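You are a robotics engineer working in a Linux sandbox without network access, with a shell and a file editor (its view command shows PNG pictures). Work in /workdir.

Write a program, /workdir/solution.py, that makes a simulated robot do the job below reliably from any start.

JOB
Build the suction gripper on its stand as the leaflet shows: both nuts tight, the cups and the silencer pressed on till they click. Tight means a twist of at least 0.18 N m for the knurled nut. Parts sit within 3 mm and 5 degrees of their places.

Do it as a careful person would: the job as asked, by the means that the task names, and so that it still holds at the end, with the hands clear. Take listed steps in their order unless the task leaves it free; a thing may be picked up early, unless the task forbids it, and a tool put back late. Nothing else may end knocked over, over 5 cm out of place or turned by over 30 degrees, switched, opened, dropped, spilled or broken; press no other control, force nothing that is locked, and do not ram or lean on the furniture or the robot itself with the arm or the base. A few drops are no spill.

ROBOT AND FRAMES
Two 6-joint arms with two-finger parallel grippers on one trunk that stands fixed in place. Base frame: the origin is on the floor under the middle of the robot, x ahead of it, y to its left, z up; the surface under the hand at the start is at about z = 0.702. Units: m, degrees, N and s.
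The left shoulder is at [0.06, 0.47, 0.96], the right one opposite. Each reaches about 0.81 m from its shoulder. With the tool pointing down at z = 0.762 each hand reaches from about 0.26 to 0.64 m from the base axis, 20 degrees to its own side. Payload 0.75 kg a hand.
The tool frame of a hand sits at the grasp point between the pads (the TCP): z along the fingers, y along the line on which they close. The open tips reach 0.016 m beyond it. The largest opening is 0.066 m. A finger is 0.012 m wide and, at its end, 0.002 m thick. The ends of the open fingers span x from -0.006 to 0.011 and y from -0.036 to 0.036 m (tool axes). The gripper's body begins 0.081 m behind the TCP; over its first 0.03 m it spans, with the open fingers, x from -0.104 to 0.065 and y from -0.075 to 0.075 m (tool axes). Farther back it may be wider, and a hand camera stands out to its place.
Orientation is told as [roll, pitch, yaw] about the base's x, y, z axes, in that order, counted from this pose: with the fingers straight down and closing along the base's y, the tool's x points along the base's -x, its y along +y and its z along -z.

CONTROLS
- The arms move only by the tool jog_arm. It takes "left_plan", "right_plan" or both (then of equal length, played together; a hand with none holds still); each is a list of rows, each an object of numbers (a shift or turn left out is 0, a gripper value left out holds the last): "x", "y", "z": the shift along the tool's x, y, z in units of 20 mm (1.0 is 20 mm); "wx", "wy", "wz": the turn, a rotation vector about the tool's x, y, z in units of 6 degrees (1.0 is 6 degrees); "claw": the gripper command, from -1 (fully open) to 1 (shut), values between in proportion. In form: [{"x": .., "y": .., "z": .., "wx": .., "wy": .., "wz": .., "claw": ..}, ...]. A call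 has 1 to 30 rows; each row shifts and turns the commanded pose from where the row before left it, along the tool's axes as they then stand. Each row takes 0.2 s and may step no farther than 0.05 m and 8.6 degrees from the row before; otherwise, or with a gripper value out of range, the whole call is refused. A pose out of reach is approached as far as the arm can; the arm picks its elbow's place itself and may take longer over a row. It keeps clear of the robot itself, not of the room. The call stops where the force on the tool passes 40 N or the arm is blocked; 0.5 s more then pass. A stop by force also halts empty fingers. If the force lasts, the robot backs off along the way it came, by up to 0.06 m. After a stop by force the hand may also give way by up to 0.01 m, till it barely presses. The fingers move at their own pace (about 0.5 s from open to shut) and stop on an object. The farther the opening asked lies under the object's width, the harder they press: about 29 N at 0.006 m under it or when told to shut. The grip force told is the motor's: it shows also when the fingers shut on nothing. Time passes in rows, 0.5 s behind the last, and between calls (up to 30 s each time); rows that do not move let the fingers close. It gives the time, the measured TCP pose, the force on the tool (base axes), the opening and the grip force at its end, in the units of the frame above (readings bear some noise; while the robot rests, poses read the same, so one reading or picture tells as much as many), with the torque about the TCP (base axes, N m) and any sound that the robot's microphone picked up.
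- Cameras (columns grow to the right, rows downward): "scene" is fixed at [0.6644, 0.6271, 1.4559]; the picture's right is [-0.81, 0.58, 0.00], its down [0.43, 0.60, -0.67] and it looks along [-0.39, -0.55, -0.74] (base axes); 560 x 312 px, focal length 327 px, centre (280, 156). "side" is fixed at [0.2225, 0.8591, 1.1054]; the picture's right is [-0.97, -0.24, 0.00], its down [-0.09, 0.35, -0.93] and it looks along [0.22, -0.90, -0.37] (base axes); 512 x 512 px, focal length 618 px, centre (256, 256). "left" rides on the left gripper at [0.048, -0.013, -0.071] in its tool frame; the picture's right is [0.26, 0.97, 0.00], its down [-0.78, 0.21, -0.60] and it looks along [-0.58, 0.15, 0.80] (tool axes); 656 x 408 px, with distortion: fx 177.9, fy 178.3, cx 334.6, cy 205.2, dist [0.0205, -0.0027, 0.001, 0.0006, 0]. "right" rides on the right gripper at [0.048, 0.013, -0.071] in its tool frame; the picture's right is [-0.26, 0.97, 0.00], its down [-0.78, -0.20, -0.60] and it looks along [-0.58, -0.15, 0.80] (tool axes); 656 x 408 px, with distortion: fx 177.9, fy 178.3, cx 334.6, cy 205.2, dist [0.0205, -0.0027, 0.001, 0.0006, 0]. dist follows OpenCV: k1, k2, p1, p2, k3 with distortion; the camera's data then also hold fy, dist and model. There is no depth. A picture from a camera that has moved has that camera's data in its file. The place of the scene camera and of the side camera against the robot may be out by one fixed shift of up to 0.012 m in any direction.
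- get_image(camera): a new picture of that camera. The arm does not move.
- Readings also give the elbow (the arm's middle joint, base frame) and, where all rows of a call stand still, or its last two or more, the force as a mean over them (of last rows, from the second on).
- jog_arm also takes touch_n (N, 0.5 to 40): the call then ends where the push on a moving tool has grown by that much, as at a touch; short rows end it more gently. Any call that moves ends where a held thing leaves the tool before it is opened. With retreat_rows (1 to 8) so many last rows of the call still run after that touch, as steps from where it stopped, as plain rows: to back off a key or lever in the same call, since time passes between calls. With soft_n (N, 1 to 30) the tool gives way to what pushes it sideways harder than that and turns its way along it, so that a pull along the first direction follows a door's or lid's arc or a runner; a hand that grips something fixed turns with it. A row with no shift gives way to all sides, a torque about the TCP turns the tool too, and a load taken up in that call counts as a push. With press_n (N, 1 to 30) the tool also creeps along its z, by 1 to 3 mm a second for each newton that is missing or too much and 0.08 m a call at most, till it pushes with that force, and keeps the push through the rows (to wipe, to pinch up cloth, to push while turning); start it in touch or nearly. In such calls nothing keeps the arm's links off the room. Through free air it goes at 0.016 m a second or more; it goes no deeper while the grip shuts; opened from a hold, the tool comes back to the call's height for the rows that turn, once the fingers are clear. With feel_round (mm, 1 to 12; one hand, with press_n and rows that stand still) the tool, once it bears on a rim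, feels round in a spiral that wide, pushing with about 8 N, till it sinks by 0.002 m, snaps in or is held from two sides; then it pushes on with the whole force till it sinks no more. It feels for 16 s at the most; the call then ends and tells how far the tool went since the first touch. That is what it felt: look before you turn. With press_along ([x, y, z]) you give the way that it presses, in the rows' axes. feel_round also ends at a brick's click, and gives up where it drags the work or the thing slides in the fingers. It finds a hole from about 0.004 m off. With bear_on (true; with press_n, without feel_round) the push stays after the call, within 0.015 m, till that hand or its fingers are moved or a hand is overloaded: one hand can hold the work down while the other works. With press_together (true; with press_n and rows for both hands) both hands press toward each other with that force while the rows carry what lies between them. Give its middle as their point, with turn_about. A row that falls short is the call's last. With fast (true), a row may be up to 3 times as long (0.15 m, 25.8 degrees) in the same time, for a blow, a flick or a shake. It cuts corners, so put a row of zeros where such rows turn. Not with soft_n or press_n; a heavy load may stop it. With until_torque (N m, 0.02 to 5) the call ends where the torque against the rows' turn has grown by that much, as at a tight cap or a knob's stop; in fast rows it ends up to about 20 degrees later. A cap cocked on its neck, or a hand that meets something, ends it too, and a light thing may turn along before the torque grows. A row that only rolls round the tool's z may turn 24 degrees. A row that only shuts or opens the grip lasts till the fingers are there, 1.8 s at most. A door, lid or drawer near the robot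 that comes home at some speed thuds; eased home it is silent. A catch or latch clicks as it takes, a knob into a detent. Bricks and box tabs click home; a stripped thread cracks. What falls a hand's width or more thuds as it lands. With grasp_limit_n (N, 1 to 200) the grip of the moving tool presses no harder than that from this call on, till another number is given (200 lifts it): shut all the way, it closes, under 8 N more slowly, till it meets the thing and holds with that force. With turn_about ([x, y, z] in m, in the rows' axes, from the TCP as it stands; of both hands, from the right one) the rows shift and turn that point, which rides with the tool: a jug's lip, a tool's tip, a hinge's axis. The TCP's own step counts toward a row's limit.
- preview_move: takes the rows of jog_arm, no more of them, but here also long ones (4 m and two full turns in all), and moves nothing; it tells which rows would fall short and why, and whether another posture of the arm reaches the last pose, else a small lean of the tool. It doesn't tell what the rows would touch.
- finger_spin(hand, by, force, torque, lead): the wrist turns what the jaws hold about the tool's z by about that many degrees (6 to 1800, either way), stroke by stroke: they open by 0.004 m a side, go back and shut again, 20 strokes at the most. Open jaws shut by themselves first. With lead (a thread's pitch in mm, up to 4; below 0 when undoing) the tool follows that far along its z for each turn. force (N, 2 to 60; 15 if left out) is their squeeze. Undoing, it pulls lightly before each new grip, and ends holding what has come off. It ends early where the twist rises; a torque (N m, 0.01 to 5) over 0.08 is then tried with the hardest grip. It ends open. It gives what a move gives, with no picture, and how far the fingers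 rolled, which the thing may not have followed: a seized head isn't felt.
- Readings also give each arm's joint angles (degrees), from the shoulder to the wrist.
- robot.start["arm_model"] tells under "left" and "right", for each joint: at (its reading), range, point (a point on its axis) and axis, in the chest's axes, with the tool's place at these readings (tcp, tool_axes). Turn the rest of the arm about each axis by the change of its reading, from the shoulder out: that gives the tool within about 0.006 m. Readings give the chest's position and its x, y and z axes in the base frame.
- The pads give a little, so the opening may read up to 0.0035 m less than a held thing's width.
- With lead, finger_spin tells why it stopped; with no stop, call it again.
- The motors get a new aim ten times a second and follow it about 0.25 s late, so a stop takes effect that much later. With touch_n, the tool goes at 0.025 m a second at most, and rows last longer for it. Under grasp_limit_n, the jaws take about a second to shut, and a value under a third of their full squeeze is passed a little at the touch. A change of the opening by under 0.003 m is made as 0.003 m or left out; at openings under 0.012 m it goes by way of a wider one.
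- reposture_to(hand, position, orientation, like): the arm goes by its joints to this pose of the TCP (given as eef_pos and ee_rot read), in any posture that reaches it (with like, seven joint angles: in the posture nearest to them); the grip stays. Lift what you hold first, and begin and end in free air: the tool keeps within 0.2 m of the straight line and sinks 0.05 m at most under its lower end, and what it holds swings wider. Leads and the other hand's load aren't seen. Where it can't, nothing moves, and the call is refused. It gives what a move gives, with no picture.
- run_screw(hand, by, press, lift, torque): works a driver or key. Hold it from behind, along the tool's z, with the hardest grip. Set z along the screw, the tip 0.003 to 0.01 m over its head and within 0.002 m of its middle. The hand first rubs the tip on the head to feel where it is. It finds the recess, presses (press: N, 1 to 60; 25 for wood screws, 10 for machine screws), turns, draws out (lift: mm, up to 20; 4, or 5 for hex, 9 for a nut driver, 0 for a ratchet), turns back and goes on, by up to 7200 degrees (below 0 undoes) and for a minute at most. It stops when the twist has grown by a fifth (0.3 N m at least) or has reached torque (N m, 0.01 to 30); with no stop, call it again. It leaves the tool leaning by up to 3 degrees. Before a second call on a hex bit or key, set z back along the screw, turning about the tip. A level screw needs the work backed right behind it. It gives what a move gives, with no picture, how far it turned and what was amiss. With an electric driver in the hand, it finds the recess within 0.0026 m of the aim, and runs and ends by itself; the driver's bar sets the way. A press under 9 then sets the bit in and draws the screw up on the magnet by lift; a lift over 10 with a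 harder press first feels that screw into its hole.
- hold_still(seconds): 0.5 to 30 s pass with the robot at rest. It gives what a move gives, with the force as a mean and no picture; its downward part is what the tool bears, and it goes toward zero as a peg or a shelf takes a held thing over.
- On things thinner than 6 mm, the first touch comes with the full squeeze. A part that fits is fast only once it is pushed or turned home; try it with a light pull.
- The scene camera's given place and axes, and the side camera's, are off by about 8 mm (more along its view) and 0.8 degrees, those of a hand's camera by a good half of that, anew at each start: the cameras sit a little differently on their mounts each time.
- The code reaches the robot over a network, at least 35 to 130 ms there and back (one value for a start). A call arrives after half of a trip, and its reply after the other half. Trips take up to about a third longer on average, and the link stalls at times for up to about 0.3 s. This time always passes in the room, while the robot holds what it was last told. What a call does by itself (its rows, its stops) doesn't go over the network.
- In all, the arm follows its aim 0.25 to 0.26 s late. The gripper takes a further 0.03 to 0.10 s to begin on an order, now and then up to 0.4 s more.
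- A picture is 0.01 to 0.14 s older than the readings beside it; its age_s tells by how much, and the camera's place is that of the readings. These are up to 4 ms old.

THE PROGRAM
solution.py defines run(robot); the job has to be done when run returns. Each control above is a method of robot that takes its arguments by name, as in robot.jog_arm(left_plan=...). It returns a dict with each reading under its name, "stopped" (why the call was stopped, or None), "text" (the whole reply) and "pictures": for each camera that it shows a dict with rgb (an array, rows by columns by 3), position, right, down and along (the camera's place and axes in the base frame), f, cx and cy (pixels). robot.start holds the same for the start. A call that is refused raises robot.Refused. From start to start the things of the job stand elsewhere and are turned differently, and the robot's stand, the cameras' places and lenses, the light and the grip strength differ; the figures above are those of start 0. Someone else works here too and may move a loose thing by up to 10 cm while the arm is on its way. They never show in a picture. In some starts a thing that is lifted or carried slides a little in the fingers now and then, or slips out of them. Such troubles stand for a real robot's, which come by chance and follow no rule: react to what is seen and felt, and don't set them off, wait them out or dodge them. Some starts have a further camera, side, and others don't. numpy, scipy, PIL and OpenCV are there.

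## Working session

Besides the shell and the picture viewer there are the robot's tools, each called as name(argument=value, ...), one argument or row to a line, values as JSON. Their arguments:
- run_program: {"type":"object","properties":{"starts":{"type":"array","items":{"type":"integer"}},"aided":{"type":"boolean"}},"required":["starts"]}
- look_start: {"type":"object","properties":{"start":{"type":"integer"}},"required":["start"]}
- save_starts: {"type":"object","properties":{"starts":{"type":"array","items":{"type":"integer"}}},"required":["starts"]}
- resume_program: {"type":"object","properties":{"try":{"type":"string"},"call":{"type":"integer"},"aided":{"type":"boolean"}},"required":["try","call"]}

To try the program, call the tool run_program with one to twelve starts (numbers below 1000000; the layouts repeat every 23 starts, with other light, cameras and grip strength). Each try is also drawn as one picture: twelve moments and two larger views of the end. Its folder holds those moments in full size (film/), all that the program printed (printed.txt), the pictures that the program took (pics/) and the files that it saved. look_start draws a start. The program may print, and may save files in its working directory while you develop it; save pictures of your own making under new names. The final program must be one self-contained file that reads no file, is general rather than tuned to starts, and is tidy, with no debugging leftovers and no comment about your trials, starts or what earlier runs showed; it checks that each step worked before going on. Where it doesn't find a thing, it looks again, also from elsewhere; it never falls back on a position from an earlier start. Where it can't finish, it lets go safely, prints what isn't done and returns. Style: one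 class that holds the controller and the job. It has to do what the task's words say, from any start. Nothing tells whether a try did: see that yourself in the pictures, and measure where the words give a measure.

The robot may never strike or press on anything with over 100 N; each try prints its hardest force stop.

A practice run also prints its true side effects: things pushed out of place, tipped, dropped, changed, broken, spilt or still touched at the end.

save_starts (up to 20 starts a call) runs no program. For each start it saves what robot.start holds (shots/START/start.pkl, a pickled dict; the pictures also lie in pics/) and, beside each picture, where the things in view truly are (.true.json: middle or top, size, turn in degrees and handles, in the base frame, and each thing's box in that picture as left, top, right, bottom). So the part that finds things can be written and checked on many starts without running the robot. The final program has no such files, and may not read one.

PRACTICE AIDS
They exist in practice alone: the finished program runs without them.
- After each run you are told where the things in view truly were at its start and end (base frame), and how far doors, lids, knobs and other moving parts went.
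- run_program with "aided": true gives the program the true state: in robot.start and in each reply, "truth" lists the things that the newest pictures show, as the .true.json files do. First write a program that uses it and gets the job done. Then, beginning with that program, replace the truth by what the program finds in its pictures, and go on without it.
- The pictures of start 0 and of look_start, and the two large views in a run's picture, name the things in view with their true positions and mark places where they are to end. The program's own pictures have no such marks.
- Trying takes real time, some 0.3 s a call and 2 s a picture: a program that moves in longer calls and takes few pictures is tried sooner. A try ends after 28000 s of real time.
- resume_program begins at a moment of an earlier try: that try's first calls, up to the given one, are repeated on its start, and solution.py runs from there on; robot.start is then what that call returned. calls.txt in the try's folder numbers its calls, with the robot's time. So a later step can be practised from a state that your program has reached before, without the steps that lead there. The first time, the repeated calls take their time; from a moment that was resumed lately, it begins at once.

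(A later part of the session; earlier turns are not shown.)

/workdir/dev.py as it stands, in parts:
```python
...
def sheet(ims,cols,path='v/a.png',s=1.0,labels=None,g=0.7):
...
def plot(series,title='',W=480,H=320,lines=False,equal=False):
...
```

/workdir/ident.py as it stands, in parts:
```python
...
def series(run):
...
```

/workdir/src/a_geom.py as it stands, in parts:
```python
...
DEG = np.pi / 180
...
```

run_program(
  starts=[9,10,1,32,4,2,25],
  aided=true,
)

```text
start 9: the program ran to its end; ended at 178 s after 95 calls; force stops 0; side effects: none; picture: runs/011_start9/film.png
truly, at the start (base frame, m): gripper manifold middle [0.282, 0.158, 0.729], turned 96.0 degrees; keeper plate middle [0.386, -0.174, 0.72], turned 0.0 degrees; suction stem middle [0.267, 0.397, 0.745], turned -90.0 degrees; suction stem middle [0.266, 0.349, 0.745], turned -90.0 degrees; suction stem middle [0.317, 0.397, 0.745], turned -90.0 degrees; suction stem middle [0.316, 0.349, 0.745], turned -90.0 degrees; suction stem middle [0.367, 0.397, 0.745], turned -90.0 degrees; suction stem middle [0.366, 0.349, 0.745], turned -90.0 degrees; spacer middle [0.417, 0.397, 0.733], turned -90.0 degrees; spacer middle [0.416, 0.349, 0.733], turned -90.0 degrees; green suction cup middle [0.253, -0.255, 0.713], turned -89.0 degrees; green suction cup middle [0.335, -0.038, 0.713], turned 165.0 degrees; red suction cup middle [0.453, -0.108, 0.718], turned 16.0 degrees; red suction cup middle [0.364, -0.327, 0.734], turned -89.0 degrees; orange suction cup middle [0.391, -0.215, 0.712], turned -105.0 degrees; orange suction cup middle [0.414, -0.326, 0.734], turned -89.0 degrees
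truly, at the end (base frame, m): gripper manifold middle [0.282, 0.158, 0.729], turned 96.0 degrees; keeper plate middle [0.386, -0.174, 0.72], turned 0.0 degrees; suction stem middle [0.267, 0.397, 0.745], turned -90.0 degrees; suction stem middle [0.266, 0.349, 0.745], turned -90.0 degrees; suction stem middle [0.317, 0.397, 0.745], turned -90.0 degrees; suction stem middle [0.316, 0.349, 0.745], turned -90.0 degrees; suction stem middle [0.367, 0.397, 0.745], turned -90.0 degrees; suction stem middle [0.366, 0.349, 0.745], turned -90.0 degrees; spacer middle [0.417, 0.397, 0.733], turned -90.0 degrees; spacer middle [0.416, 0.349, 0.733], turned -90.0 degrees; green suction cup middle [0.253, -0.255, 0.713], turned -89.0 degrees; green suction cup middle [0.335, -0.038, 0.713], turned 165.0 degrees; red suction cup middle [0.453, -0.108, 0.718], turned 16.0 degrees; red suction cup middle [0.365, -0.327, 0.734], turned -93.0 degrees; orange suction cup middle [0.391, -0.215, 0.712], turned -105.0 degrees; orange suction cup middle [0.414, -0.326, 0.734], turned -89.0 degrees
calls 95 real 267 cpu 3

start 10: the program ran to its end; ended at 203 s after 110 calls; force stops 0; side effects: none; picture: runs/011_start10/film.png
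truly, at the start (base frame, m): gripper manifold middle [0.401, 0.123, 0.729], turned 19.0 degrees; keeper plate middle [0.462, -0.333, 0.72], turned -3.0 degrees; suction stem middle [0.327, 0.295, 0.745], turned -86.0 degrees; suction stem middle [0.331, 0.247, 0.745], turned -86.0 degrees; suction stem middle [0.377, 0.299, 0.745], turned -86.0 degrees; suction stem middle [0.381, 0.251, 0.745], turned -86.0 degrees; suction stem middle [0.427, 0.303, 0.745], turned -86.0 degrees; suction stem middle [0.431, 0.255, 0.745], turned -86.0 degrees; spacer middle [0.477, 0.307, 0.733], turned -86.0 degrees; spacer middle [0.48, 0.259, 0.733], turned -86.0 degrees; green suction cup middle [0.252, -0.274, 0.713], turned 163.0 degrees; green suction cup middle [0.304, -0.454, 0.72], turned -180.0 degrees; red suction cup middle [0.469, -0.148, 0.728], turned -92.0 degrees; red suction cup middle [0.268, -0.358, 0.718], turned 33.0 degrees; orange suction cup middle [0.266, -0.189, 0.712], turned 165.0 degrees; orange suction cup middle [0.427, -0.164, 0.722], turned -19.0 degrees
truly, at the end (base frame, m): gripper manifold middle [0.401, 0.123, 0.729], turned 19.0 degrees; keeper plate middle [0.462, -0.333, 0.72], turned -3.0 degrees; suction stem middle [0.327, 0.295, 0.745], turned -86.0 degrees; suction stem middle [0.331, 0.247, 0.745], turned -86.0 degrees; suction stem middle [0.377, 0.299, 0.745], turned -86.0 degrees; suction stem middle [0.381, 0.251, 0.745], turned -86.0 degrees; suction stem middle [0.427, 0.303, 0.745], turned -86.0 degrees; suction stem middle [0.431, 0.255, 0.745], turned -86.0 degrees; spacer middle [0.477, 0.307, 0.733], turned -86.0 degrees; spacer middle [0.48, 0.259, 0.733], turned -86.0 degrees; green suction cup middle [0.252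, -0.274, 0.713], turned 163.0 degrees; green suction cup middle [0.304, -0.454, 0.72], turned -180.0 degrees; red suction cup middle [0.469, -0.149, 0.728], turned -92.0 degrees; red suction cup middle [0.27, -0.359, 0.718], turned 22.0 degrees; orange suction cup middle [0.266, -0.189, 0.712], turned 165.0 degrees; orange suction cup middle [0.427, -0.164, 0.722], turned -19.0 degrees
calls 110 real 303 cpu 4

start 1: the program ran to its end; ended at 171 s after 180 calls; force stops 0; side effects: sg stem0 is still touched; picture: runs/011_start1/film.png
truly, at the start (base frame, m): gripper manifold middle [0.435, 0.234, 0.729], turned 3.0 degrees; keeper plate middle [0.49, -0.172, 0.72], turned 0.0 degrees; suction stem middle [0.357, 0.415, 0.745], turned -93.0 degrees; suction stem middle [0.354, 0.367, 0.745], turned -93.0 degrees; suction stem middle [0.407, 0.412, 0.745], turned -93.0 degrees; suction stem middle [0.404, 0.364, 0.745], turned -93.0 degrees; suction stem middle [0.456, 0.41, 0.745], turned -93.0 degrees; suction stem middle [0.454, 0.362, 0.745], turned -93.0 degrees; spacer middle [0.506, 0.408, 0.733], turned -93.0 degrees; spacer middle [0.504, 0.36, 0.733], turned -93.0 degrees; green suction cup middle [0.482, -0.025, 0.723], turned -170.0 degrees; green suction cup middle [0.409, -0.213, 0.713], turned 65.0 degrees; red suction cup middle [0.355, -0.356, 0.716], turned 45.0 degrees; red suction cup middle [0.55, -0.003, 0.728], turned 13.0 degrees; orange suction cup middle [0.313, -0.098, 0.712], turned -143.0 degrees; orange suction cup middle [0.497, -0.135, 0.712], turned 80.0 degrees
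truly, at the end (base frame, m): gripper manifold middle [0.435, 0.234, 0.729], turned 3.0 degrees; keeper plate middle [0.49, -0.172, 0.72], turned 0.0 degrees; suction stem middle [0.411, 0.25, 0.782], turned 63.0 degrees; suction stem middle [0.354, 0.367, 0.745], turned -93.0 degrees; suction stem middle [0.407, 0.412, 0.745], turned -93.0 degrees; suction stem middle [0.404, 0.364, 0.745], turned -93.0 degrees; suction stem middle [0.456, 0.41, 0.745], turned -93.0 degrees; suction stem middle [0.454, 0.362, 0.745], turned -93.0 degrees; spacer middle [0.506, 0.408, 0.733], turned -93.0 degrees; spacer middle [0.504, 0.36, 0.733], turned -93.0 degrees; green suction cup middle [0.482, -0.025, 0.723], turned -170.0 degrees; green suction cup middle [0.409, -0.213, 0.713], turned 65.0 degrees; red suction cup middle [0.355, -0.356, 0.716], turned 45.0 degrees; red suction cup middle [0.55, -0.003, 0.728], turned 13.0 degrees; orange suction cup middle [0.313, -0.098, 0.712], turned -143.0 degrees; orange suction cup middle [0.497, -0.135, 0.712], turned 80.0 degrees
calls 180 real 348 cpu 4

start 32: the program ran to its end; ended at 181 s after 181 calls; force stops 0; side effects: sg stem0 is still touched; picture: runs/011_start32/film.png
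truly, at the start (base frame, m): gripper manifold middle [0.282, 0.158, 0.729], turned 96.0 degrees; keeper plate middle [0.386, -0.174, 0.72], turned 0.0 degrees; suction stem middle [0.267, 0.397, 0.745], turned -90.0 degrees; suction stem middle [0.266, 0.349, 0.745], turned -90.0 degrees; suction stem middle [0.317, 0.397, 0.745], turned -90.0 degrees; suction stem middle [0.316, 0.349, 0.745], turned -90.0 degrees; suction stem middle [0.367, 0.397, 0.745], turned -90.0 degrees; suction stem middle [0.366, 0.349, 0.745], turned -90.0 degrees; spacer middle [0.417, 0.397, 0.733], turned -90.0 degrees; spacer middle [0.416, 0.349, 0.733], turned -90.0 degrees; green suction cup middle [0.253, -0.255, 0.713], turned -89.0 degrees; green suction cup middle [0.335, -0.038, 0.713], turned 165.0 degrees; red suction cup middle [0.453, -0.108, 0.718], turned 16.0 degrees; red suction cup middle [0.364, -0.327, 0.734], turned -89.0 degrees; orange suction cup middle [0.391, -0.215, 0.712], turned -105.0 degrees; orange suction cup middle [0.414, -0.326, 0.734], turned -89.0 degrees
truly, at the end (base frame, m): gripper manifold middle [0.281, 0.157, 0.729], turned 95.0 degrees; keeper plate middle [0.386, -0.174, 0.72], turned 0.0 degrees; suction stem middle [0.266, 0.135, 0.783], turned 78.0 degrees; suction stem middle [0.266, 0.349, 0.745], turned -90.0 degrees; suction stem middle [0.317, 0.397, 0.745], turned -90.0 degrees; suction stem middle [0.316, 0.349, 0.745], turned -90.0 degrees; suction stem middle [0.367, 0.397, 0.745], turned -90.0 degrees; suction stem middle [0.366, 0.349, 0.745], turned -90.0 degrees; spacer middle [0.417, 0.397, 0.733], turned -90.0 degrees; spacer middle [0.416, 0.349, 0.733], turned -90.0 degrees; green suction cup middle [0.253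, -0.255, 0.713], turned -89.0 degrees; green suction cup middle [0.335, -0.038, 0.713], turned 165.0 degrees; red suction cup middle [0.453, -0.108, 0.718], turned 16.0 degrees; red suction cup middle [0.364, -0.327, 0.734], turned -89.0 degrees; orange suction cup middle [0.391, -0.215, 0.712], turned -105.0 degrees; orange suction cup middle [0.414, -0.326, 0.734], turned -89.0 degrees
calls 181 real 340 cpu 4

start 4: the program ran to its end; ended at 176 s after 178 calls; force stops 0; side effects: sg stem0 is still touched; picture: runs/011_start4/film.png
truly, at the start (base frame, m): gripper manifold middle [0.422, 0.263, 0.729], turned -7.0 degrees; keeper plate middle [0.434, -0.192, 0.72], turned -3.0 degrees; suction stem middle [0.362, 0.427, 0.745], turned -95.0 degrees; suction stem middle [0.358, 0.379, 0.745], turned -95.0 degrees; suction stem middle [0.412, 0.423, 0.745], turned -95.0 degrees; suction stem middle [0.407, 0.375, 0.745], turned -95.0 degrees; suction stem middle [0.461, 0.418, 0.745], turned -95.0 degrees; suction stem middle [0.457, 0.371, 0.745], turned -95.0 degrees; spacer middle [0.511, 0.414, 0.733], turned -95.0 degrees; spacer middle [0.507, 0.366, 0.733], turned -95.0 degrees; green suction cup middle [0.527, -0.111, 0.713], turned -36.0 degrees; green suction cup middle [0.455, -0.308, 0.729], turned 73.0 degrees; red suction cup middle [0.37, -0.322, 0.734], turned 93.0 degrees; red suction cup middle [0.269, -0.248, 0.718], turned -34.0 degrees; orange suction cup middle [0.256, -0.144, 0.712], turned -134.0 degrees; orange suction cup middle [0.419, 0.012, 0.722], turned -178.0 degrees
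truly, at the end (base frame, m): gripper manifold middle [0.421, 0.264, 0.729], turned -6.0 degrees; keeper plate middle [0.434, -0.192, 0.72], turned -3.0 degrees; suction stem middle [0.4, 0.284, 0.782], turned -127.0 degrees; suction stem middle [0.358, 0.379, 0.745], turned -95.0 degrees; suction stem middle [0.412, 0.423, 0.745], turned -95.0 degrees; suction stem middle [0.407, 0.375, 0.745], turned -95.0 degrees; suction stem middle [0.461, 0.418, 0.745], turned -95.0 degrees; suction stem middle [0.457, 0.371, 0.745], turned -95.0 degrees; spacer middle [0.511, 0.414, 0.733], turned -95.0 degrees; spacer middle [0.507, 0.366, 0.733], turned -95.0 degrees; green suction cup middle [0.527, -0.111, 0.713], turned -36.0 degrees; green suction cup middle [0.455, -0.308, 0.729], turned 73.0 degrees; red suction cup middle [0.37, -0.322, 0.734], turned 93.0 degrees; red suction cup middle [0.269, -0.248, 0.718], turned -34.0 degrees; orange suction cup middle [0.256, -0.144, 0.712], turned -134.0 degrees; orange suction cup middle [0.419, 0.012, 0.722], turned -178.0 degrees
calls 178 real 339 cpu 4

start 2: the program ran to its end; ended at 168 s after 175 calls; force stops 0; side effects: sg spacer0 is still touched; picture: runs/011_start2/film.png
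truly, at the start (base frame, m): gripper manifold middle [0.455, 0.176, 0.729], turned 0.0 degrees; keeper plate middle [0.49, -0.272, 0.72], turned 0.0 degrees; suction stem middle [0.365, 0.329, 0.745], turned -96.0 degrees; suction stem middle [0.36, 0.281, 0.745], turned -96.0 degrees; suction stem middle [0.415, 0.324, 0.745], turned -96.0 degrees; suction stem middle [0.41, 0.276, 0.745], turned -96.0 degrees; suction stem middle [0.465, 0.319, 0.745], turned -96.0 degrees; suction stem middle [0.46, 0.271, 0.745], turned -96.0 degrees; spacer middle [0.514, 0.314, 0.733], turned -96.0 degrees; spacer middle [0.509, 0.266, 0.733], turned -96.0 degrees; green suction cup middle [0.312, -0.161, 0.713], turned 165.0 degrees; green suction cup middle [0.478, -0.322, 0.718], turned 100.0 degrees; red suction cup middle [0.442, -0.206, 0.718], turned 75.0 degrees; red suction cup middle [0.327, -0.407, 0.718], turned -164.0 degrees; orange suction cup middle [0.526, -0.379, 0.728], turned 95.0 degrees; orange suction cup middle [0.476, -0.383, 0.728], turned 67.0 degrees
truly, at the end (base frame, m): gripper manifold middle [0.452, 0.173, 0.729], turned 3.0 degrees; keeper plate middle [0.49, -0.272, 0.72], turned 0.0 degrees; suction stem middle [0.365, 0.329, 0.745], turned -96.0 degrees; suction stem middle [0.36, 0.281, 0.745], turned -96.0 degrees; suction stem middle [0.415, 0.324, 0.745], turned -96.0 degrees; suction stem middle [0.41, 0.276, 0.745], turned -96.0 degrees; suction stem middle [0.465, 0.319, 0.745], turned -96.0 degrees; suction stem middle [0.46, 0.271, 0.745], turned -96.0 degrees; spacer middle [0.34, 0.18, 0.78], turned -135.0 degrees; spacer middle [0.509, 0.266, 0.733], turned -96.0 degrees; green suction cup middle [0.312, -0.161, 0.713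], turned 165.0 degrees; green suction cup middle [0.478, -0.322, 0.718], turned 100.0 degrees; red suction cup middle [0.442, -0.206, 0.718], turned 75.0 degrees; red suction cup middle [0.327, -0.407, 0.718], turned -164.0 degrees; orange suction cup middle [0.526, -0.379, 0.728], turned 95.0 degrees; orange suction cup middle [0.476, -0.383, 0.728], turned 67.0 degrees
calls 175 real 330 cpu 3

start 25: the program ran to its end; ended at 168 s after 180 calls; force stops 0; side effects: sg spacer0 is still touched; picture: runs/011_start25/film.png
truly, at the start (base frame, m): gripper manifold middle [0.455, 0.176, 0.729], turned 0.0 degrees; keeper plate middle [0.49, -0.272, 0.72], turned 0.0 degrees; suction stem middle [0.365, 0.329, 0.745], turned -96.0 degrees; suction stem middle [0.36, 0.281, 0.745], turned -96.0 degrees; suction stem middle [0.415, 0.324, 0.745], turned -96.0 degrees; suction stem middle [0.41, 0.276, 0.745], turned -96.0 degrees; suction stem middle [0.465, 0.319, 0.745], turned -96.0 degrees; suction stem middle [0.46, 0.271, 0.745], turned -96.0 degrees; spacer middle [0.514, 0.314, 0.733], turned -96.0 degrees; spacer middle [0.509, 0.266, 0.733], turned -96.0 degrees; green suction cup middle [0.312, -0.161, 0.713], turned 165.0 degrees; green suction cup middle [0.478, -0.322, 0.718], turned 100.0 degrees; red suction cup middle [0.442, -0.206, 0.718], turned 75.0 degrees; red suction cup middle [0.327, -0.407, 0.718], turned -164.0 degrees; orange suction cup middle [0.526, -0.379, 0.728], turned 95.0 degrees; orange suction cup middle [0.476, -0.383, 0.728], turned 67.0 degrees
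truly, at the end (base frame, m): gripper manifold middle [0.451, 0.173, 0.729], turned 6.0 degrees; keeper plate middle [0.49, -0.272, 0.72], turned 0.0 degrees; suction stem middle [0.365, 0.329, 0.745], turned -96.0 degrees; suction stem middle [0.36, 0.281, 0.745], turned -96.0 degrees; suction stem middle [0.415, 0.324, 0.745], turned -96.0 degrees; suction stem middle [0.41, 0.276, 0.745], turned -96.0 degrees; suction stem middle [0.465, 0.319, 0.745], turned -96.0 degrees; suction stem middle [0.46, 0.271, 0.745], turned -96.0 degrees; spacer middle [0.342, 0.175, 0.782], turned -134.0 degrees; spacer middle [0.509, 0.266, 0.733], turned -96.0 degrees; green suction cup middle [0.312, -0.161, 0.713], turned 165.0 degrees; green suction cup middle [0.478, -0.322, 0.718], turned 100.0 degrees; red suction cup middle [0.442, -0.206, 0.718], turned 75.0 degrees; red suction cup middle [0.327, -0.407, 0.718], turned -164.0 degrees; orange suction cup middle [0.526, -0.379, 0.728], turned 95.0 degrees; orange suction cup middle [0.476, -0.383, 0.728], turned 67.0 degrees
calls 180 real 344 cpu 3
```

```bash
cd /workdir && for s in 1 32 4 2 25; do echo == $s; grep -E "ATTEMPT|plan|shut:" runs/011_start$s/log.txt | cut -c1-150; done; sed -n 14,50p runs/011_start1/log.txt | cut -c1-170
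```

```text
== 1
 plan stem 0.7779357033113623 left 2
  shut: z 767.0 F [0.1 0.7 0.6] M [-0.05 -0.06 -0.04] w 10.6 gf 33.3 stop None {}
ATTEMPT off [-0.  0.] circle 0 sunk 1.3 err [ -0.81   0.62 -16.73   0.2   -0.07   0.25] [ -1.15  -0.24 -16.74  -0.     0.14   0.03] 5.4s
ATTEMPT off [0. 0.] circle 0 sunk 1.1 err [ -0.97   0.62 -16.89  -0.03   0.17  -0.1 ] [ -1.04  -0.5  -16.67  -0.17   0.35  -0.21] 4.5s
ATTEMPT off [-0.  0.] circle 0 sunk 0.8 err [ -0.21  -0.23 -17.16   0.36   0.39  -0.05] [ -0.02  -1.09 -17.05   0.25   0.57   0.16] 6.3s
ATTEMPT off [-0.21 -0.98] circle 0 sunk 0.8 err [ -1.48   1.9  -17.19   0.15  -0.09   0.  ] [ -1.37   0.89 -16.98   0.03   0.04   0.16] 5.1s
ATTEMPT off [0.55 0.83] circle 0 sunk 1.0 err [ -0.69  -0.23 -16.99   0.48   0.03  -0.22] [ -0.51  -1.33 -17.09   0.37   0.14  -0.06] 5.4s
ATTEMPT off [-0.91 -0.41] circle 0 sunk 0.8 err [  0.91  -0.12 -17.19  -0.45   0.04  -0.02] [  1.05  -1.02 -16.96  -0.53   0.16  -0.06] 5.9s
ATTEMPT off [-1.7  -0.05] circle 0 sunk 0.8 err [  2.1   -0.05 -17.16   0.26  -0.24  -0.08] [  2.16  -0.9  -17.01   0.17  -0.07  -0.08] 5.9s
ATTEMPT off [-0.18  1.69] circle 0 sunk 1.1 err [ -1.28  -1.59 -16.9    0.29   0.18  -0.03] [ -1.06  -2.49 -17.01   0.31   0.3    0.01] 5.9s
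ATTEMPT off [1.54 0.72] circle 3 sunk 1.9 err [ -0.21   1.17 -16.13  -0.27   0.31   0.52] [ -0.36   0.23 -15.9   -0.31   0.44   0.57] 7.5s
ATTEMPT off [-1.51  0.78] circle 3 sunk 1.3 err [  1.35   0.44 -16.7    0.89   0.28  -0.17] [  0.98  -0.51 -16.66   0.8    0.45   0.26] 7.8s
ATTEMPT off [ 0.77 -2.38] circle 3 sunk 2.4 err [ -0.02   1.85 -15.64  -0.55  -0.5    0.23] [  0.01   0.97 -15.55  -0.59  -0.43   0.42] 7.7s
ATTEMPT off [1.82 1.71] circle 3 sunk 1.0 err [ -1.73  -0.31 -17.01   1.17  -0.02  -0.78] [ -1.86  -1.15 -16.97   1.15   0.09  -0.97] 6.9s
ATTEMPT off [-2.18  1.22] circle 5 sunk 1.2 err [  6.16   6.21 -16.8    0.59  -0.25   0.24] [  6.47   5.55 -16.71   0.56  -0.23   0.32] 7.9s
ATTEMPT off [-1.98  1.53] circle 5 sunk 1.6 err [  4.09   4.1  -16.41   0.64  -0.37   0.09] [  4.13   3.03 -16.45   0.61  -0.32   0.13] 7.6s
== 32
 plan stem 0.6901305929003388 left 2
  shut: z 766.2 F [-0.6  2.2  1.7] M [ 0.   -0.03  0.  ] w 10.6 gf 27.0 stop None {}
ATTEMPT off [-0. -0.] circle 0 sunk 1.8 err [  1.37  -0.28 -16.18  -0.81  -0.4   -0.33] [  2.    -0.64 -16.38  -0.74  -0.25  -0.37] 6.4s
ATTEMPT off [-0. -0.] circle 0 sunk 3.4 err [ -0.09   0.15 -14.58   0.18  -0.15   0.05] [  0.28  -0.1  -15.01   0.2   -0.13   0.05] 4.9s
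ATTEMPT off [-0. -0.] circle 0 sunk 2.4 err [  0.92  -0.65 -15.56  -0.3   -0.5    0.14] [  0.96  -0.57 -15.97  -0.19  -0.45   0.13] 6.1s
ATTEMPT off [0.55 0.83] circle 0 sunk 1.2 err [ -0.14  -0.63 -16.78   0.09  -0.07  -0.28] [  0.51  -0.72 -17.28   0.17  -0.02  -0.34] 6.4s
ATTEMPT off [1.   0.03] circle 0 sunk 2.7 err [ -0.46   0.9  -15.27   0.    -0.2   -0.01] [ -0.33   0.69 -15.54  -0.02  -0.18   0.14] 6.2s
ATTEMPT off [-0.31  0.95] circle 0 sunk 2.1 err [  0.46  -1.42 -15.94  -0.18  -0.26  -0.05] [  0.61  -1.18 -16.5   -0.06  -0.17  -0.19] 4.7s
ATTEMPT off [ 1.51 -0.78] circle 0 sunk 0.8 err [ -1.71   1.73 -17.23   0.11  -0.06   0.19] [ -1.11   1.58 -17.38   0.11  -0.09   0.15] 6.5s
ATTEMPT off [1.66 0.39] circle 0 sunk 2.5 err [ -1.14  -1.47 -15.52  -0.17  -0.02  -0.  ] [ -1.13  -1.16 -16.    -0.04  -0.     0.06] 6.3s
ATTEMPT off [1.37 1.01] circle 3 sunk 2.0 err [ -0.67  -1.77 -15.97  -0.26  -0.44  -0.01] [ -0.14  -1.78 -16.28  -0.21  -0.35  -0.15] 7.7s
ATTEMPT off [-1.49 -0.82] circle 3 sunk 2.1 err [  1.73   0.11 -15.88  -0.56   0.16  -0.24] [  1.78   0.28 -16.46  -0.48   0.19  -0.4 ] 8.0s
ATTEMPT off [-0.15 -2.5 ] circle 3 sunk 2.6 err [ -1.58   1.44 -15.4    0.23  -0.53  -0.31] [ -1.18   1.25 -15.65   0.19  -0.53  -0.49] 7.7s
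ATTEMPT off [1.7  1.83] circle 3 sunk 2.0 err [ -0.02  -3.02 -16.02  -0.27  -0.22   0.2 ] [  0.24  -3.02 -16.26  -0.2   -0.18  -0.02] 8.1s
ATTEMPT off [ 2.32 -0.94] circle 5 sunk 1.2 err [ -0.72   2.11 -16.81  -0.39  -0.52   0.51] [  0.63  -0.07 -15.04  -2.93  -1.97   0.27] 7.9s
ATTEMPT off [ 1.87 -1.66] circle 5 sunk 2.4 err [ -0.97   2.43 -15.57   0.42   0.27   0.33] [ -0.65   2.1  -15.91   0.35   0.25   0.8 ] 7.4s
== 4
 plan stem 0.7805670979577992 left 0
  shut: z 767.9 F [-0.3 -0.1  4. ] M [-0.02 -0.1  -0.03] w 10.7 gf 23.2 stop None {}
ATTEMPT off [ 0. -0.] circle 0 sunk 1.8 err [  1.22  -1.17 -16.22  -0.22  -1.06  -0.28] [  1.28  -1.39 -16.24  -0.23  -0.94  -0.24] 6.5s
ATTEMPT off [-0. -0.] circle 0 sunk 2.3 err [ -0.36   0.11 -15.75   0.23   0.6    0.19] [ -0.4    0.22 -15.94   0.24   0.75   0.44] 6.5s
ATTEMPT off [-0. -0.] circle 0 sunk 2.5 err [  0.65  -1.21 -15.54   0.09  -0.57   0.03] [  0.82  -1.2  -15.79   0.03  -0.44   0.06] 6.4s
ATTEMPT off [0.08 1.  ] circle 0 sunk 1.6 err [  0.56  -0.12 -16.42   0.37   0.24   0.01] [  0.55  -0.3  -16.48   0.42   0.39   0.13] 5.8s
ATTEMPT off [ 0.96 -0.26] circle 0 sunk 2.1 err [  0.83  -0.62 -15.86  -0.43  -0.45  -0.31] [  0.93  -0.78 -15.97  -0.38  -0.32  -0.25] 6.5s
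ATTEMPT off [-0.78 -0.62] circle 0 sunk 1.8 err [  0.94  -0.73 -16.23  -0.32   0.24  -0.07] [  1.21  -0.91 -16.18  -0.3    0.36   0.06] 5.9s
ATTEMPT off [-0.79 -1.5 ] circle 0 sunk 1.0 err [  2.54   0.34 -16.98  -0.39  -0.46   0.05] [  2.58   0.15 -17.02  -0.4   -0.31   0.17] 6.3s
ATTEMPT off [0.6  1.59] circle 0 sunk 2.4 err [ -0.4   -0.63 -15.61   0.52   0.32  -0.29] [ -0.26  -0.82 -15.78   0.54   0.46  -0.31] 6.5s
ATTEMPT off [-0.7  -1.55] circle 3 sunk 3.5 err [  2.29   2.69 -14.48  -0.13   0.04  -0.27] [  0.13  -1.81 -15.07  -5.22   2.62  -0.36] 7.2s
ATTEMPT off [1.16 1.24] circle 3 sunk 3.0 err [  0.38  -1.63 -15.     0.07   0.23  -0.3 ] [  0.47  -1.69 -15.19   0.04   0.38  -0.21] 7.1s
ATTEMPT off [1.12 2.23] circle 3 sunk 2.7 err [  0.1   -1.86 -15.28   0.    -0.4   -0.43] [  0.15  -1.81 -15.3   -0.05  -0.31  -0.36] 8.1s
ATTEMPT off [-0.76 -2.38] circle 3 sunk 1.8 err [  2.74   3.77 -16.19   0.23  -0.22  -0.2 ] [  1.96   0.07 -16.14  -3.83   0.87  -0.89] 7.9s
ATTEMPT off [ 1.06 -2.27] circle 5 sunk 3.1 err [  0.78   2.9  -14.89   0.46   0.15   0.14] [ -1.68  -4.27 -15.63  -7.86   3.41   0.02] 8.4s
ATTEMPT off [-0.41  2.47] circle 5 sunk 2.6 err [  2.09  -1.68 -15.44  -0.24  -0.68   0.29] [  2.01  -1.66 -16.04   0.04  -0.29   1.21] 7.8s
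== 2
 plan spacer 1.1804024929534853 left 3
  shut: z 746.2 F [ 1.9 -0.9  0.2] M [ 0.02  0.02 -0.01] w 16.8 gf 32.6 stop None {}
ATTEMPT off [-0.  0.] circle 0 sunk 2.4 err [ -0.27  -0.29 -29.12  -0.29  -0.54   0.12] [ -0.19   0.09 -28.84  -0.37  -0.5    0.07] 5.6s
ATTEMPT off [-0. -0.] circle 0 sunk 2.1 err [  0.31  -0.2  -29.43   0.06   0.17   0.02] [  0.34   0.15 -29.22   0.16   0.19  -0.07] 5.5s
ATTEMPT off [ 0. -0.] circle 0 sunk 1.7 err [ -1.62   0.79 -29.85  -0.01   0.31  -0.13] [ -1.56   1.14 -29.64   0.     0.35  -0.23] 6.0s
ATTEMPT off [-0.89 -0.46] circle 0 sunk 2.1 err [  2.25  -0.01 -29.38  -0.19  -0.08   0.07] [  2.19   0.41 -29.39  -0.19  -0.02   0.06] 4.7s
ATTEMPT off [ 0.17 -0.99] circle 0 sunk 1.0 err [ -0.74   2.28 -30.5    0.15  -0.26   0.17] [ -0.79   2.47 -30.5    0.18  -0.23   0.11] 6.1s
ATTEMPT off [-0.45 -0.89] circle 0 sunk 1.8 err [  0.67   0.7  -29.75   0.06   0.63   0.1 ] [  0.7    1.08 -29.59   0.11   0.62  -0.  ] 5.6s
ATTEMPT off [-1.1 -1.3] circle 0 sunk 1.9 err [  0.7    1.46 -29.56  -0.27  -0.06  -0.22] [  0.65   1.97 -29.38  -0.25  -0.06  -0.22] 4.5s
ATTEMPT off [-1.7  -0.11] circle 0 sunk 2.1 err [  2.74  -1.1  -29.44  -0.23  -0.37   0.01] [  2.5   -0.7  -29.18  -0.2   -0.27  -0.05] 6.5s
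ATTEMPT off [ 1.18 -1.23] circle 3 sunk 2.4 err [ -0.56  -0.58 -29.07  -0.54  -0.75  -0.01] [ -0.52  -0.19 -28.8   -0.59  -0.72  -0.05] 7.0s
ATTEMPT off [1.67 0.32] circle 3 sunk 4.7 err [  0.09  -2.34 -26.78  -0.28  -0.55  -0.4 ] [ -0.17  -0.98 -26.82  -0.16  -0.47  -0.65] 8.1s
ATTEMPT off [-0.27  2.49] circle 3 sunk 2.0 err [  0.19  -2.21 -29.46  -0.03  -0.26   0.07] [  0.18  -1.63 -29.4    0.03  -0.25  -0.02] 7.1s
ATTEMPT off [-0.46 -2.46] circle 3 sunk 2.0 err [  0.99   3.5  -29.49  -0.28  -0.34  -0.22] [  0.86   4.   -29.4   -0.3   -0.26  -0.29] 7.7s
ATTEMPT off [1.3  2.13] circle 5 sunk 2.9 err [  0.45  -2.54 -28.57  -0.01  -0.59   0.25] [  0.25  -2.18 -28.41   0.04  -0.5    0.18] 7.0s
ATTEMPT off [-0.47  2.45] circle 5 sunk 5.5 err [  4.7   -2.61 -26.03  -0.74  -0.25   0.03] [  4.77  -2.27 -25.78  -0.77  -0.2    0.  ] 8.1s
== 25
 plan spacer 1.1771011582867275 left 3
  shut: z 746.4 F [2.9 0.1 0.2] M [ 0.04 -0.04  0.04] w 16.8 gf 33.0 stop None {}
ATTEMPT off [ 0. -0.] circle 0 sunk 1.8 err [ -0.88   0.78 -29.75   0.55   0.44  -0.09] [ -1.08   0.54 -30.02   0.56   0.36  -0.11] 5.3s
ATTEMPT off [0. 0.] circle 0 sunk 2.5 err [  0.1   -0.92 -29.02   0.55   0.47   0.13] [ -0.08  -0.95 -29.11   0.57   0.42   0.13] 6.0s
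ATTEMPT off [ 0. -0.] circle 0 sunk 0.7 err [ -1.32   1.23 -30.82   0.22  -0.22  -0.02] [ -1.59   1.3  -30.94   0.23  -0.27   0.03] 5.9s
ATTEMPT off [0.95 0.33] circle 0 sunk 2.6 err [ -0.27  -1.75 -28.92   0.15   0.15   0.03] [ -0.23  -1.78 -29.15   0.15   0.     0.08] 6.1s
ATTEMPT off [-0.97  0.23] circle 0 sunk 2.8 err [  1.72  -0.93 -28.67   0.02   0.21   0.16] [  1.6   -0.95 -28.88  -0.02   0.1    0.16] 6.0s
ATTEMPT off [-0.38 -0.92] circle 0 sunk 2.7 err [  0.87   1.2  -28.76   0.15   0.06  -0.08] [  0.84   0.87 -28.94   0.06  -0.07  -0.11] 5.8s
ATTEMPT off [0.92 1.43] circle 0 sunk 2.2 err [ -1.25  -1.26 -29.28   0.26  -0.24   0.03] [ -1.42  -1.03 -29.52   0.31  -0.32   0.02] 5.5s
ATTEMPT off [1.58 0.62] circle 0 sunk 1.9 err [ -1.37  -1.56 -29.61  -0.48   0.39   0.12] [ -1.62  -1.73 -29.49  -0.52   0.26   0.17] 6.0s
ATTEMPT off [1.49 0.81] circle 3 sunk 2.7 err [ -1.79  -0.99 -28.84  -0.01  -0.93   0.18] [ -1.84  -1.02 -28.85   0.02  -1.04   0.16] 7.6s
ATTEMPT off [-1.56 -0.68] circle 3 sunk 2.3 err [  3.42  -0.63 -29.2   -0.43   0.2    0.12] [  2.98  -0.48 -29.06  -0.45   0.07   0.15] 6.9s
ATTEMPT off [0.95 2.31] circle 3 sunk 2.6 err [ -1.06  -3.14 -28.92   0.74  -0.19  -0.34] [ -1.4   -3.19 -28.97   0.74  -0.31  -0.33] 6.8s
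ATTEMPT off [ 0.22 -2.49] circle 3 sunk 3.0 err [ -0.56   3.02 -28.46  -0.72   0.02   0.07] [ -1.24   2.04 -28.92  -0.8   -0.09   0.24] 6.6s
ATTEMPT off [ 2.41 -0.67] circle 5 sunk 3.6 err [ -2.98   1.33 -27.95   0.72  -0.12  -0.32] [ -2.91   1.3  -27.99   0.75  -0.22  -0.24] 8.0s
ATTEMPT off [1.17 2.21] circle 5 sunk 5.3 err [  3.22  -0.81 -26.22   0.02  -0.34   0.28] [  2.77  -0.75 -26.31   0.02  -0.42   0.3 ] 7.8s
 plan stem 0.7779357033113623 left 2
  look left pre stem 0.89/125 [ 1.5 -0.8 -0.5 -0.2 -0.1 -0. ]
  look left pre2 stem 0.87/127 [ 0.2 -0.3  0.  -0.2  0.   0. ]
  miss [ 1.15  0.74  0.92 -0.12 -0.03  0.25]
  open: z 767.4 F [0.7 0.6 1.8] M [0.02 0.01 0.02] w 29.9 gf 0.2 stop None {}
  shut: z 767.0 F [0.1 0.7 0.6] M [-0.05 -0.06 -0.04] w 10.6 gf 33.3 stop None {}
  look left shut stem 0.71/61 [-0.1 -0.5 -0.3 -0.4 -0.9  0. ]
  lifted: z 808.3 F [-0.2 -0.3 -3.4] M [-0.02 -0.05  0.  ] w 10.6 gf 33.4 stop None {}
  look left held stem 0.97/84 [-0.  -0.2  0.1  0.3  0.2  0. ]
  slid [-0.05  0.15 -0.04 -0.22 -0.28  0.08]
  look left over stem 0.92/80 [ 0.1 -0.1  0.1 -0.1 -0.1  0.4] | manifold 1.00/304 [ 1.   0.2  0.5 -0.  -0.5 -0. ]
  look left h9 stem 0.92/81 [ 0.1 -0.1  0.1 -0.1 -0.  -0. ] | manifold 0.99/296 [ 0.2  0.  -0.2 -0.  -0.1 -0. ]
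   e9 [ -0.63  -0.81 -27.79   0.08   0.01   0.33]
  look left h4 stem 0.94/83 [ 0.  -0.   0.1 -0.  -0.   0.2] | manifold 1.00/284 [ 0.1  0.   0.2  0.  -0.1  0. ]
   e4 [ -0.74  -0.76 -22.1    0.08  -0.02   0.16]
   e2 [  0.57  -0.43 -19.41   0.06  -0.42   0.19]
   e2 [  0.28  -0.19 -19.41   0.09  -0.34   0.16]
  landed: z 782.1 F [0.1 0.3 2.9] M [ 0.05  0.12 -0.02] w 10.6 gf 32.8 stop None {}
  look left land stem 0.85/74 [ 0.   0.   0.   0.3 -0.1  0.2] | manifold 1.00/268 [ 0.1  0.2 -0.1 -0.  -0.   0. ]
ATTEMPT off [-0.  0.] circle 0 sunk 1.3 err [ -0.81   0.62 -16.73   0.2   -0.07   0.25] [ -1.15  -0.24 -16.74  -0.     0.14   0.03] 5.4s
  look left h9 stem 0.93/78 [ 0.  -0.1  0.  -0.1 -0.1 -0.2] | manifold 0.99/295 [ 0.2 -0.2  0.1  0.  -0.1 -0. ]
   e9 [ -1.42   0.9  -27.99   0.28   0.6    0.38]
  look left h4 stem 0.88/79 [ 0.  -0.  -0.  -0.  -0.1 -0.1] | manifold 1.00/287 [-0.1  0.1  0.   0.  -0.  -0. ]
   e4 [ -1.71  -0.13 -22.71   0.04   0.58   0.24]
   e2 [  0.18   0.37 -19.28   0.02   0.04   0.03]
  landed: z 782.3 F [ 0.4 -0.9  3.7] M [-0.02  0.09  0.01] w 10.6 gf 32.9 stop None {}
  look left land stem 0.88/77 [ 0.   0.1 -0.   0.2 -0.1  0.1] | manifold 1.00/270 [ 0.1  0.1  0.   0.  -0.  -0. ]
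ATTEMPT off [0. 0.] circle 0 sunk 1.1 err [ -0.97   0.62 -16.89  -0.03   0.17  -0.1 ] [ -1.04  -0.5  -16.67  -0.17   0.35  -0.21] 4.5s
  look left h9 stem 0.91/81 [ 0.  -0.1 -0.  -0.1 -0.1 -0.3] | manifold 1.00/295 [ 0.1 -0.  -0.2  0.  -0.1  0. ]
   e9 [ -0.93  -0.59 -26.53  -0.17   0.21   0.33]
  look left h4 stem 0.89/77 [ 0.  -0.1 -0.  -0.1 -0.1  0.3] | manifold 0.99/278 [-0.1 -0.1  0.  -0.  -0.  -0. ]
   e4 [  1.12  -1.02 -21.15  -0.29  -0.33  -0.17]
   e2 [ -1.35   1.19 -20.94   0.35   0.08   0.05]
   e2 [ -2.08   0.88 -20.35   0.33   0.3   -0.02]
   e2 [  1.07  -1.16 -17.65   0.04   0.12  -0.21]
  landed: z 782.5 F [-0.8 -0.3  5.5] M [0.02 0.04 0.01] w 10.6 gf 33.1 stop None {}
  look left land stem 0.93/82 [ 0.1 -0.   0.   0.  -0.2 -0.2] | manifold 0.99/268 [ 0.1  0.   0.1 -0.  -0.   0. ]
```

```bash
cd /workdir && cat e5.py && cat > t14.py <<'E'
from ident import *
from dev import plot
S=[s for s in series('008_start4') if s.arm=='left']; ims=[]
C=np.array([s.cmd for s in S])/DEG; Q=np.array([s.q for s in S])/DEG
for j in range(6):
    d=np.abs(np.diff(C[:,j])); idx=np.flatnonzero((d>.05)&(d<.3))+1; idx=np.arange(idx.min(),idx.max()+1)
    if len(idx)>70: 
        k=np.argmax(np.convolve(((d>.05)&(d<.3)),np.ones(40),'same')); idx=np.arange(max(k-25,1),min(k+25,len(C)))
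    ims.append(plot([(idx,C[idx,j]),(idx,Q[idx,j])],'j%d'%j,W=600,H=330,lines=True))
sheet(ims,3,g=1)
E
python3 t14.py
```

```text
def experiment(robot):
    b=GripperBuilder(robot); L,R=b.arms
    b.travel(L,pointing((0.45,0.1,0.87),-.6,20*DEG)); b.line(L,shifted(b.tool(L),-UP*.02))
    for k in range(4): b.read(robot.hold_still(seconds=.5))
    for j,step,n in((4,.1,10),(3,.1,10),(0,.08,10),(2,.15,10),(1,.2,10),(5,.2,8)):
        robot.tag='j%d'%j
        for sg in(1,-1,-1,1):
            for k in range(n//2 if False else n):
                q=L.command.copy(); q[j]+=sg*step*DEG; b.jog(L,[q])
        for k in range(2): b.read(robot.hold_still(seconds=1))
```

View /workdir/v/a.png

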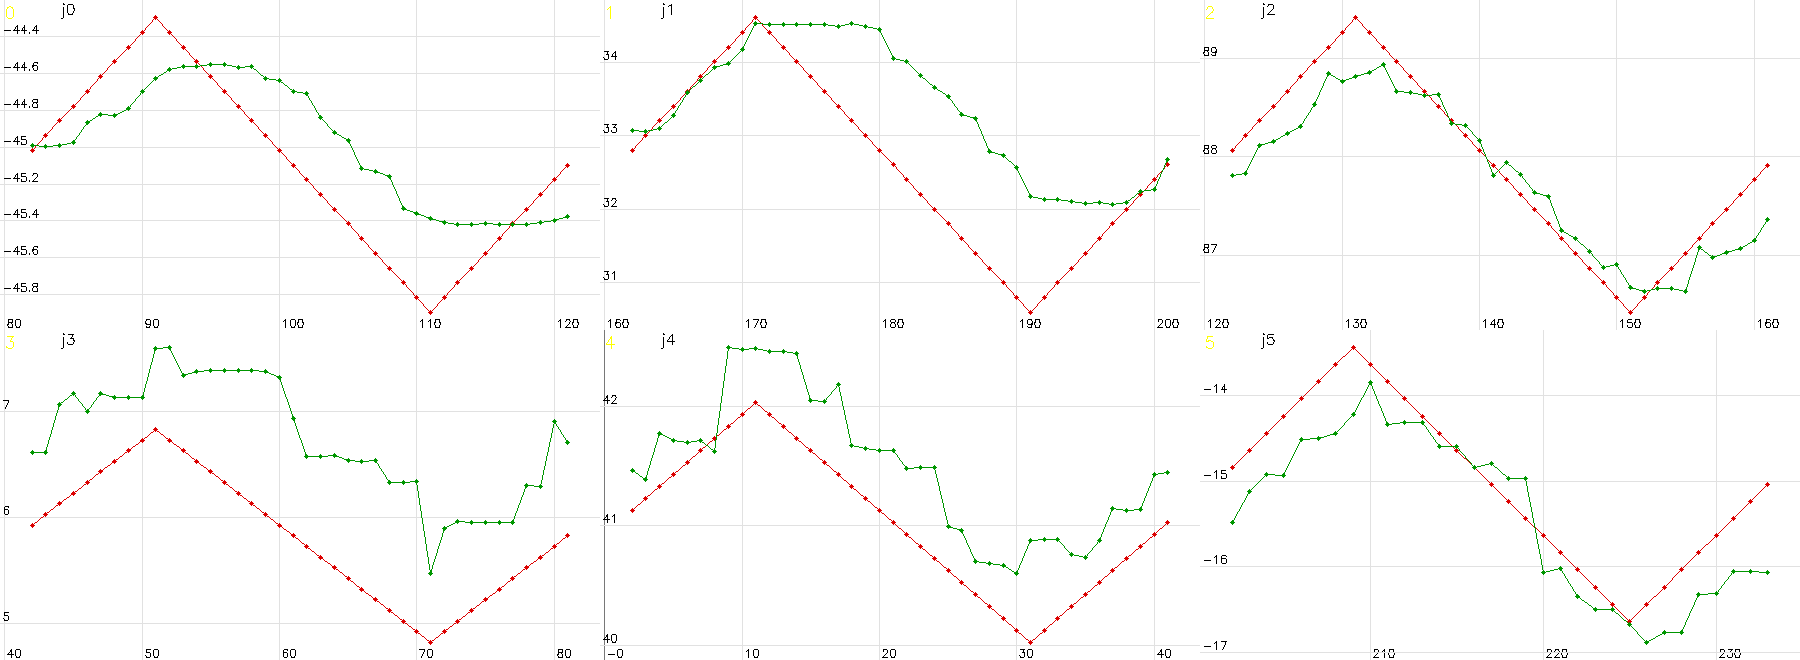

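```bash
cd /workdir && cat > t14.py <<'E'
from ident import *
from dev import plot
S=[s for s in series('008_start4') if s.arm=='left']; ims=[]
C=np.array([s.cmd for s in S])/DEG; Q=np.array([s.q for s in S])/DEG; Q0=np.array([s.q0 for s in S])/DEG; n=np.arange(len(S))[2:]
for j in (2,3,4,5): ims.append(plot([(n,(Q-C)[2:,j])],'q-cmd j%d (ramps: j4 2-41, j3 -81, j0 -121, j2 -161, j1 -201, j5)'%j,W=900,H=260,lines=True))
sheet(ims,2,g=1)
for run in('011_start1','011_start2','010_start4'):
    S=[s for s in series(run) if s.arm=='left']
    print(run,np.array([(S[i].q-S[i-1].q)/DEG for i in range(1,len(S)) if np.abs(S[i].qs-S[i].qs[0]).max()<1e-7]).round(2))
E
python3 t14.py
```

```text
011_start1 [[ 0.21 -0.3   0.54 -0.1  -0.25  0.14]
 [-0.07 -0.01  0.    0.11 -0.09 -0.1 ]
 [ 0.05 -0.03  0.09 -0.15 -0.    0.22]
 [ 0.01  0.05  0.05 -0.21  0.07  0.04]]
011_start2 [[ 0.23 -0.42  0.46 -0.08 -0.34  0.35]
 [ 0.02 -0.04  0.07 -0.03  0.27  0.02]
 [ 0.05 -0.23  0.32 -0.02 -0.09  0.25]
 [-0.03 -0.02 -0.03  0.01 -0.36 -0.03]]
010_start4 []
```

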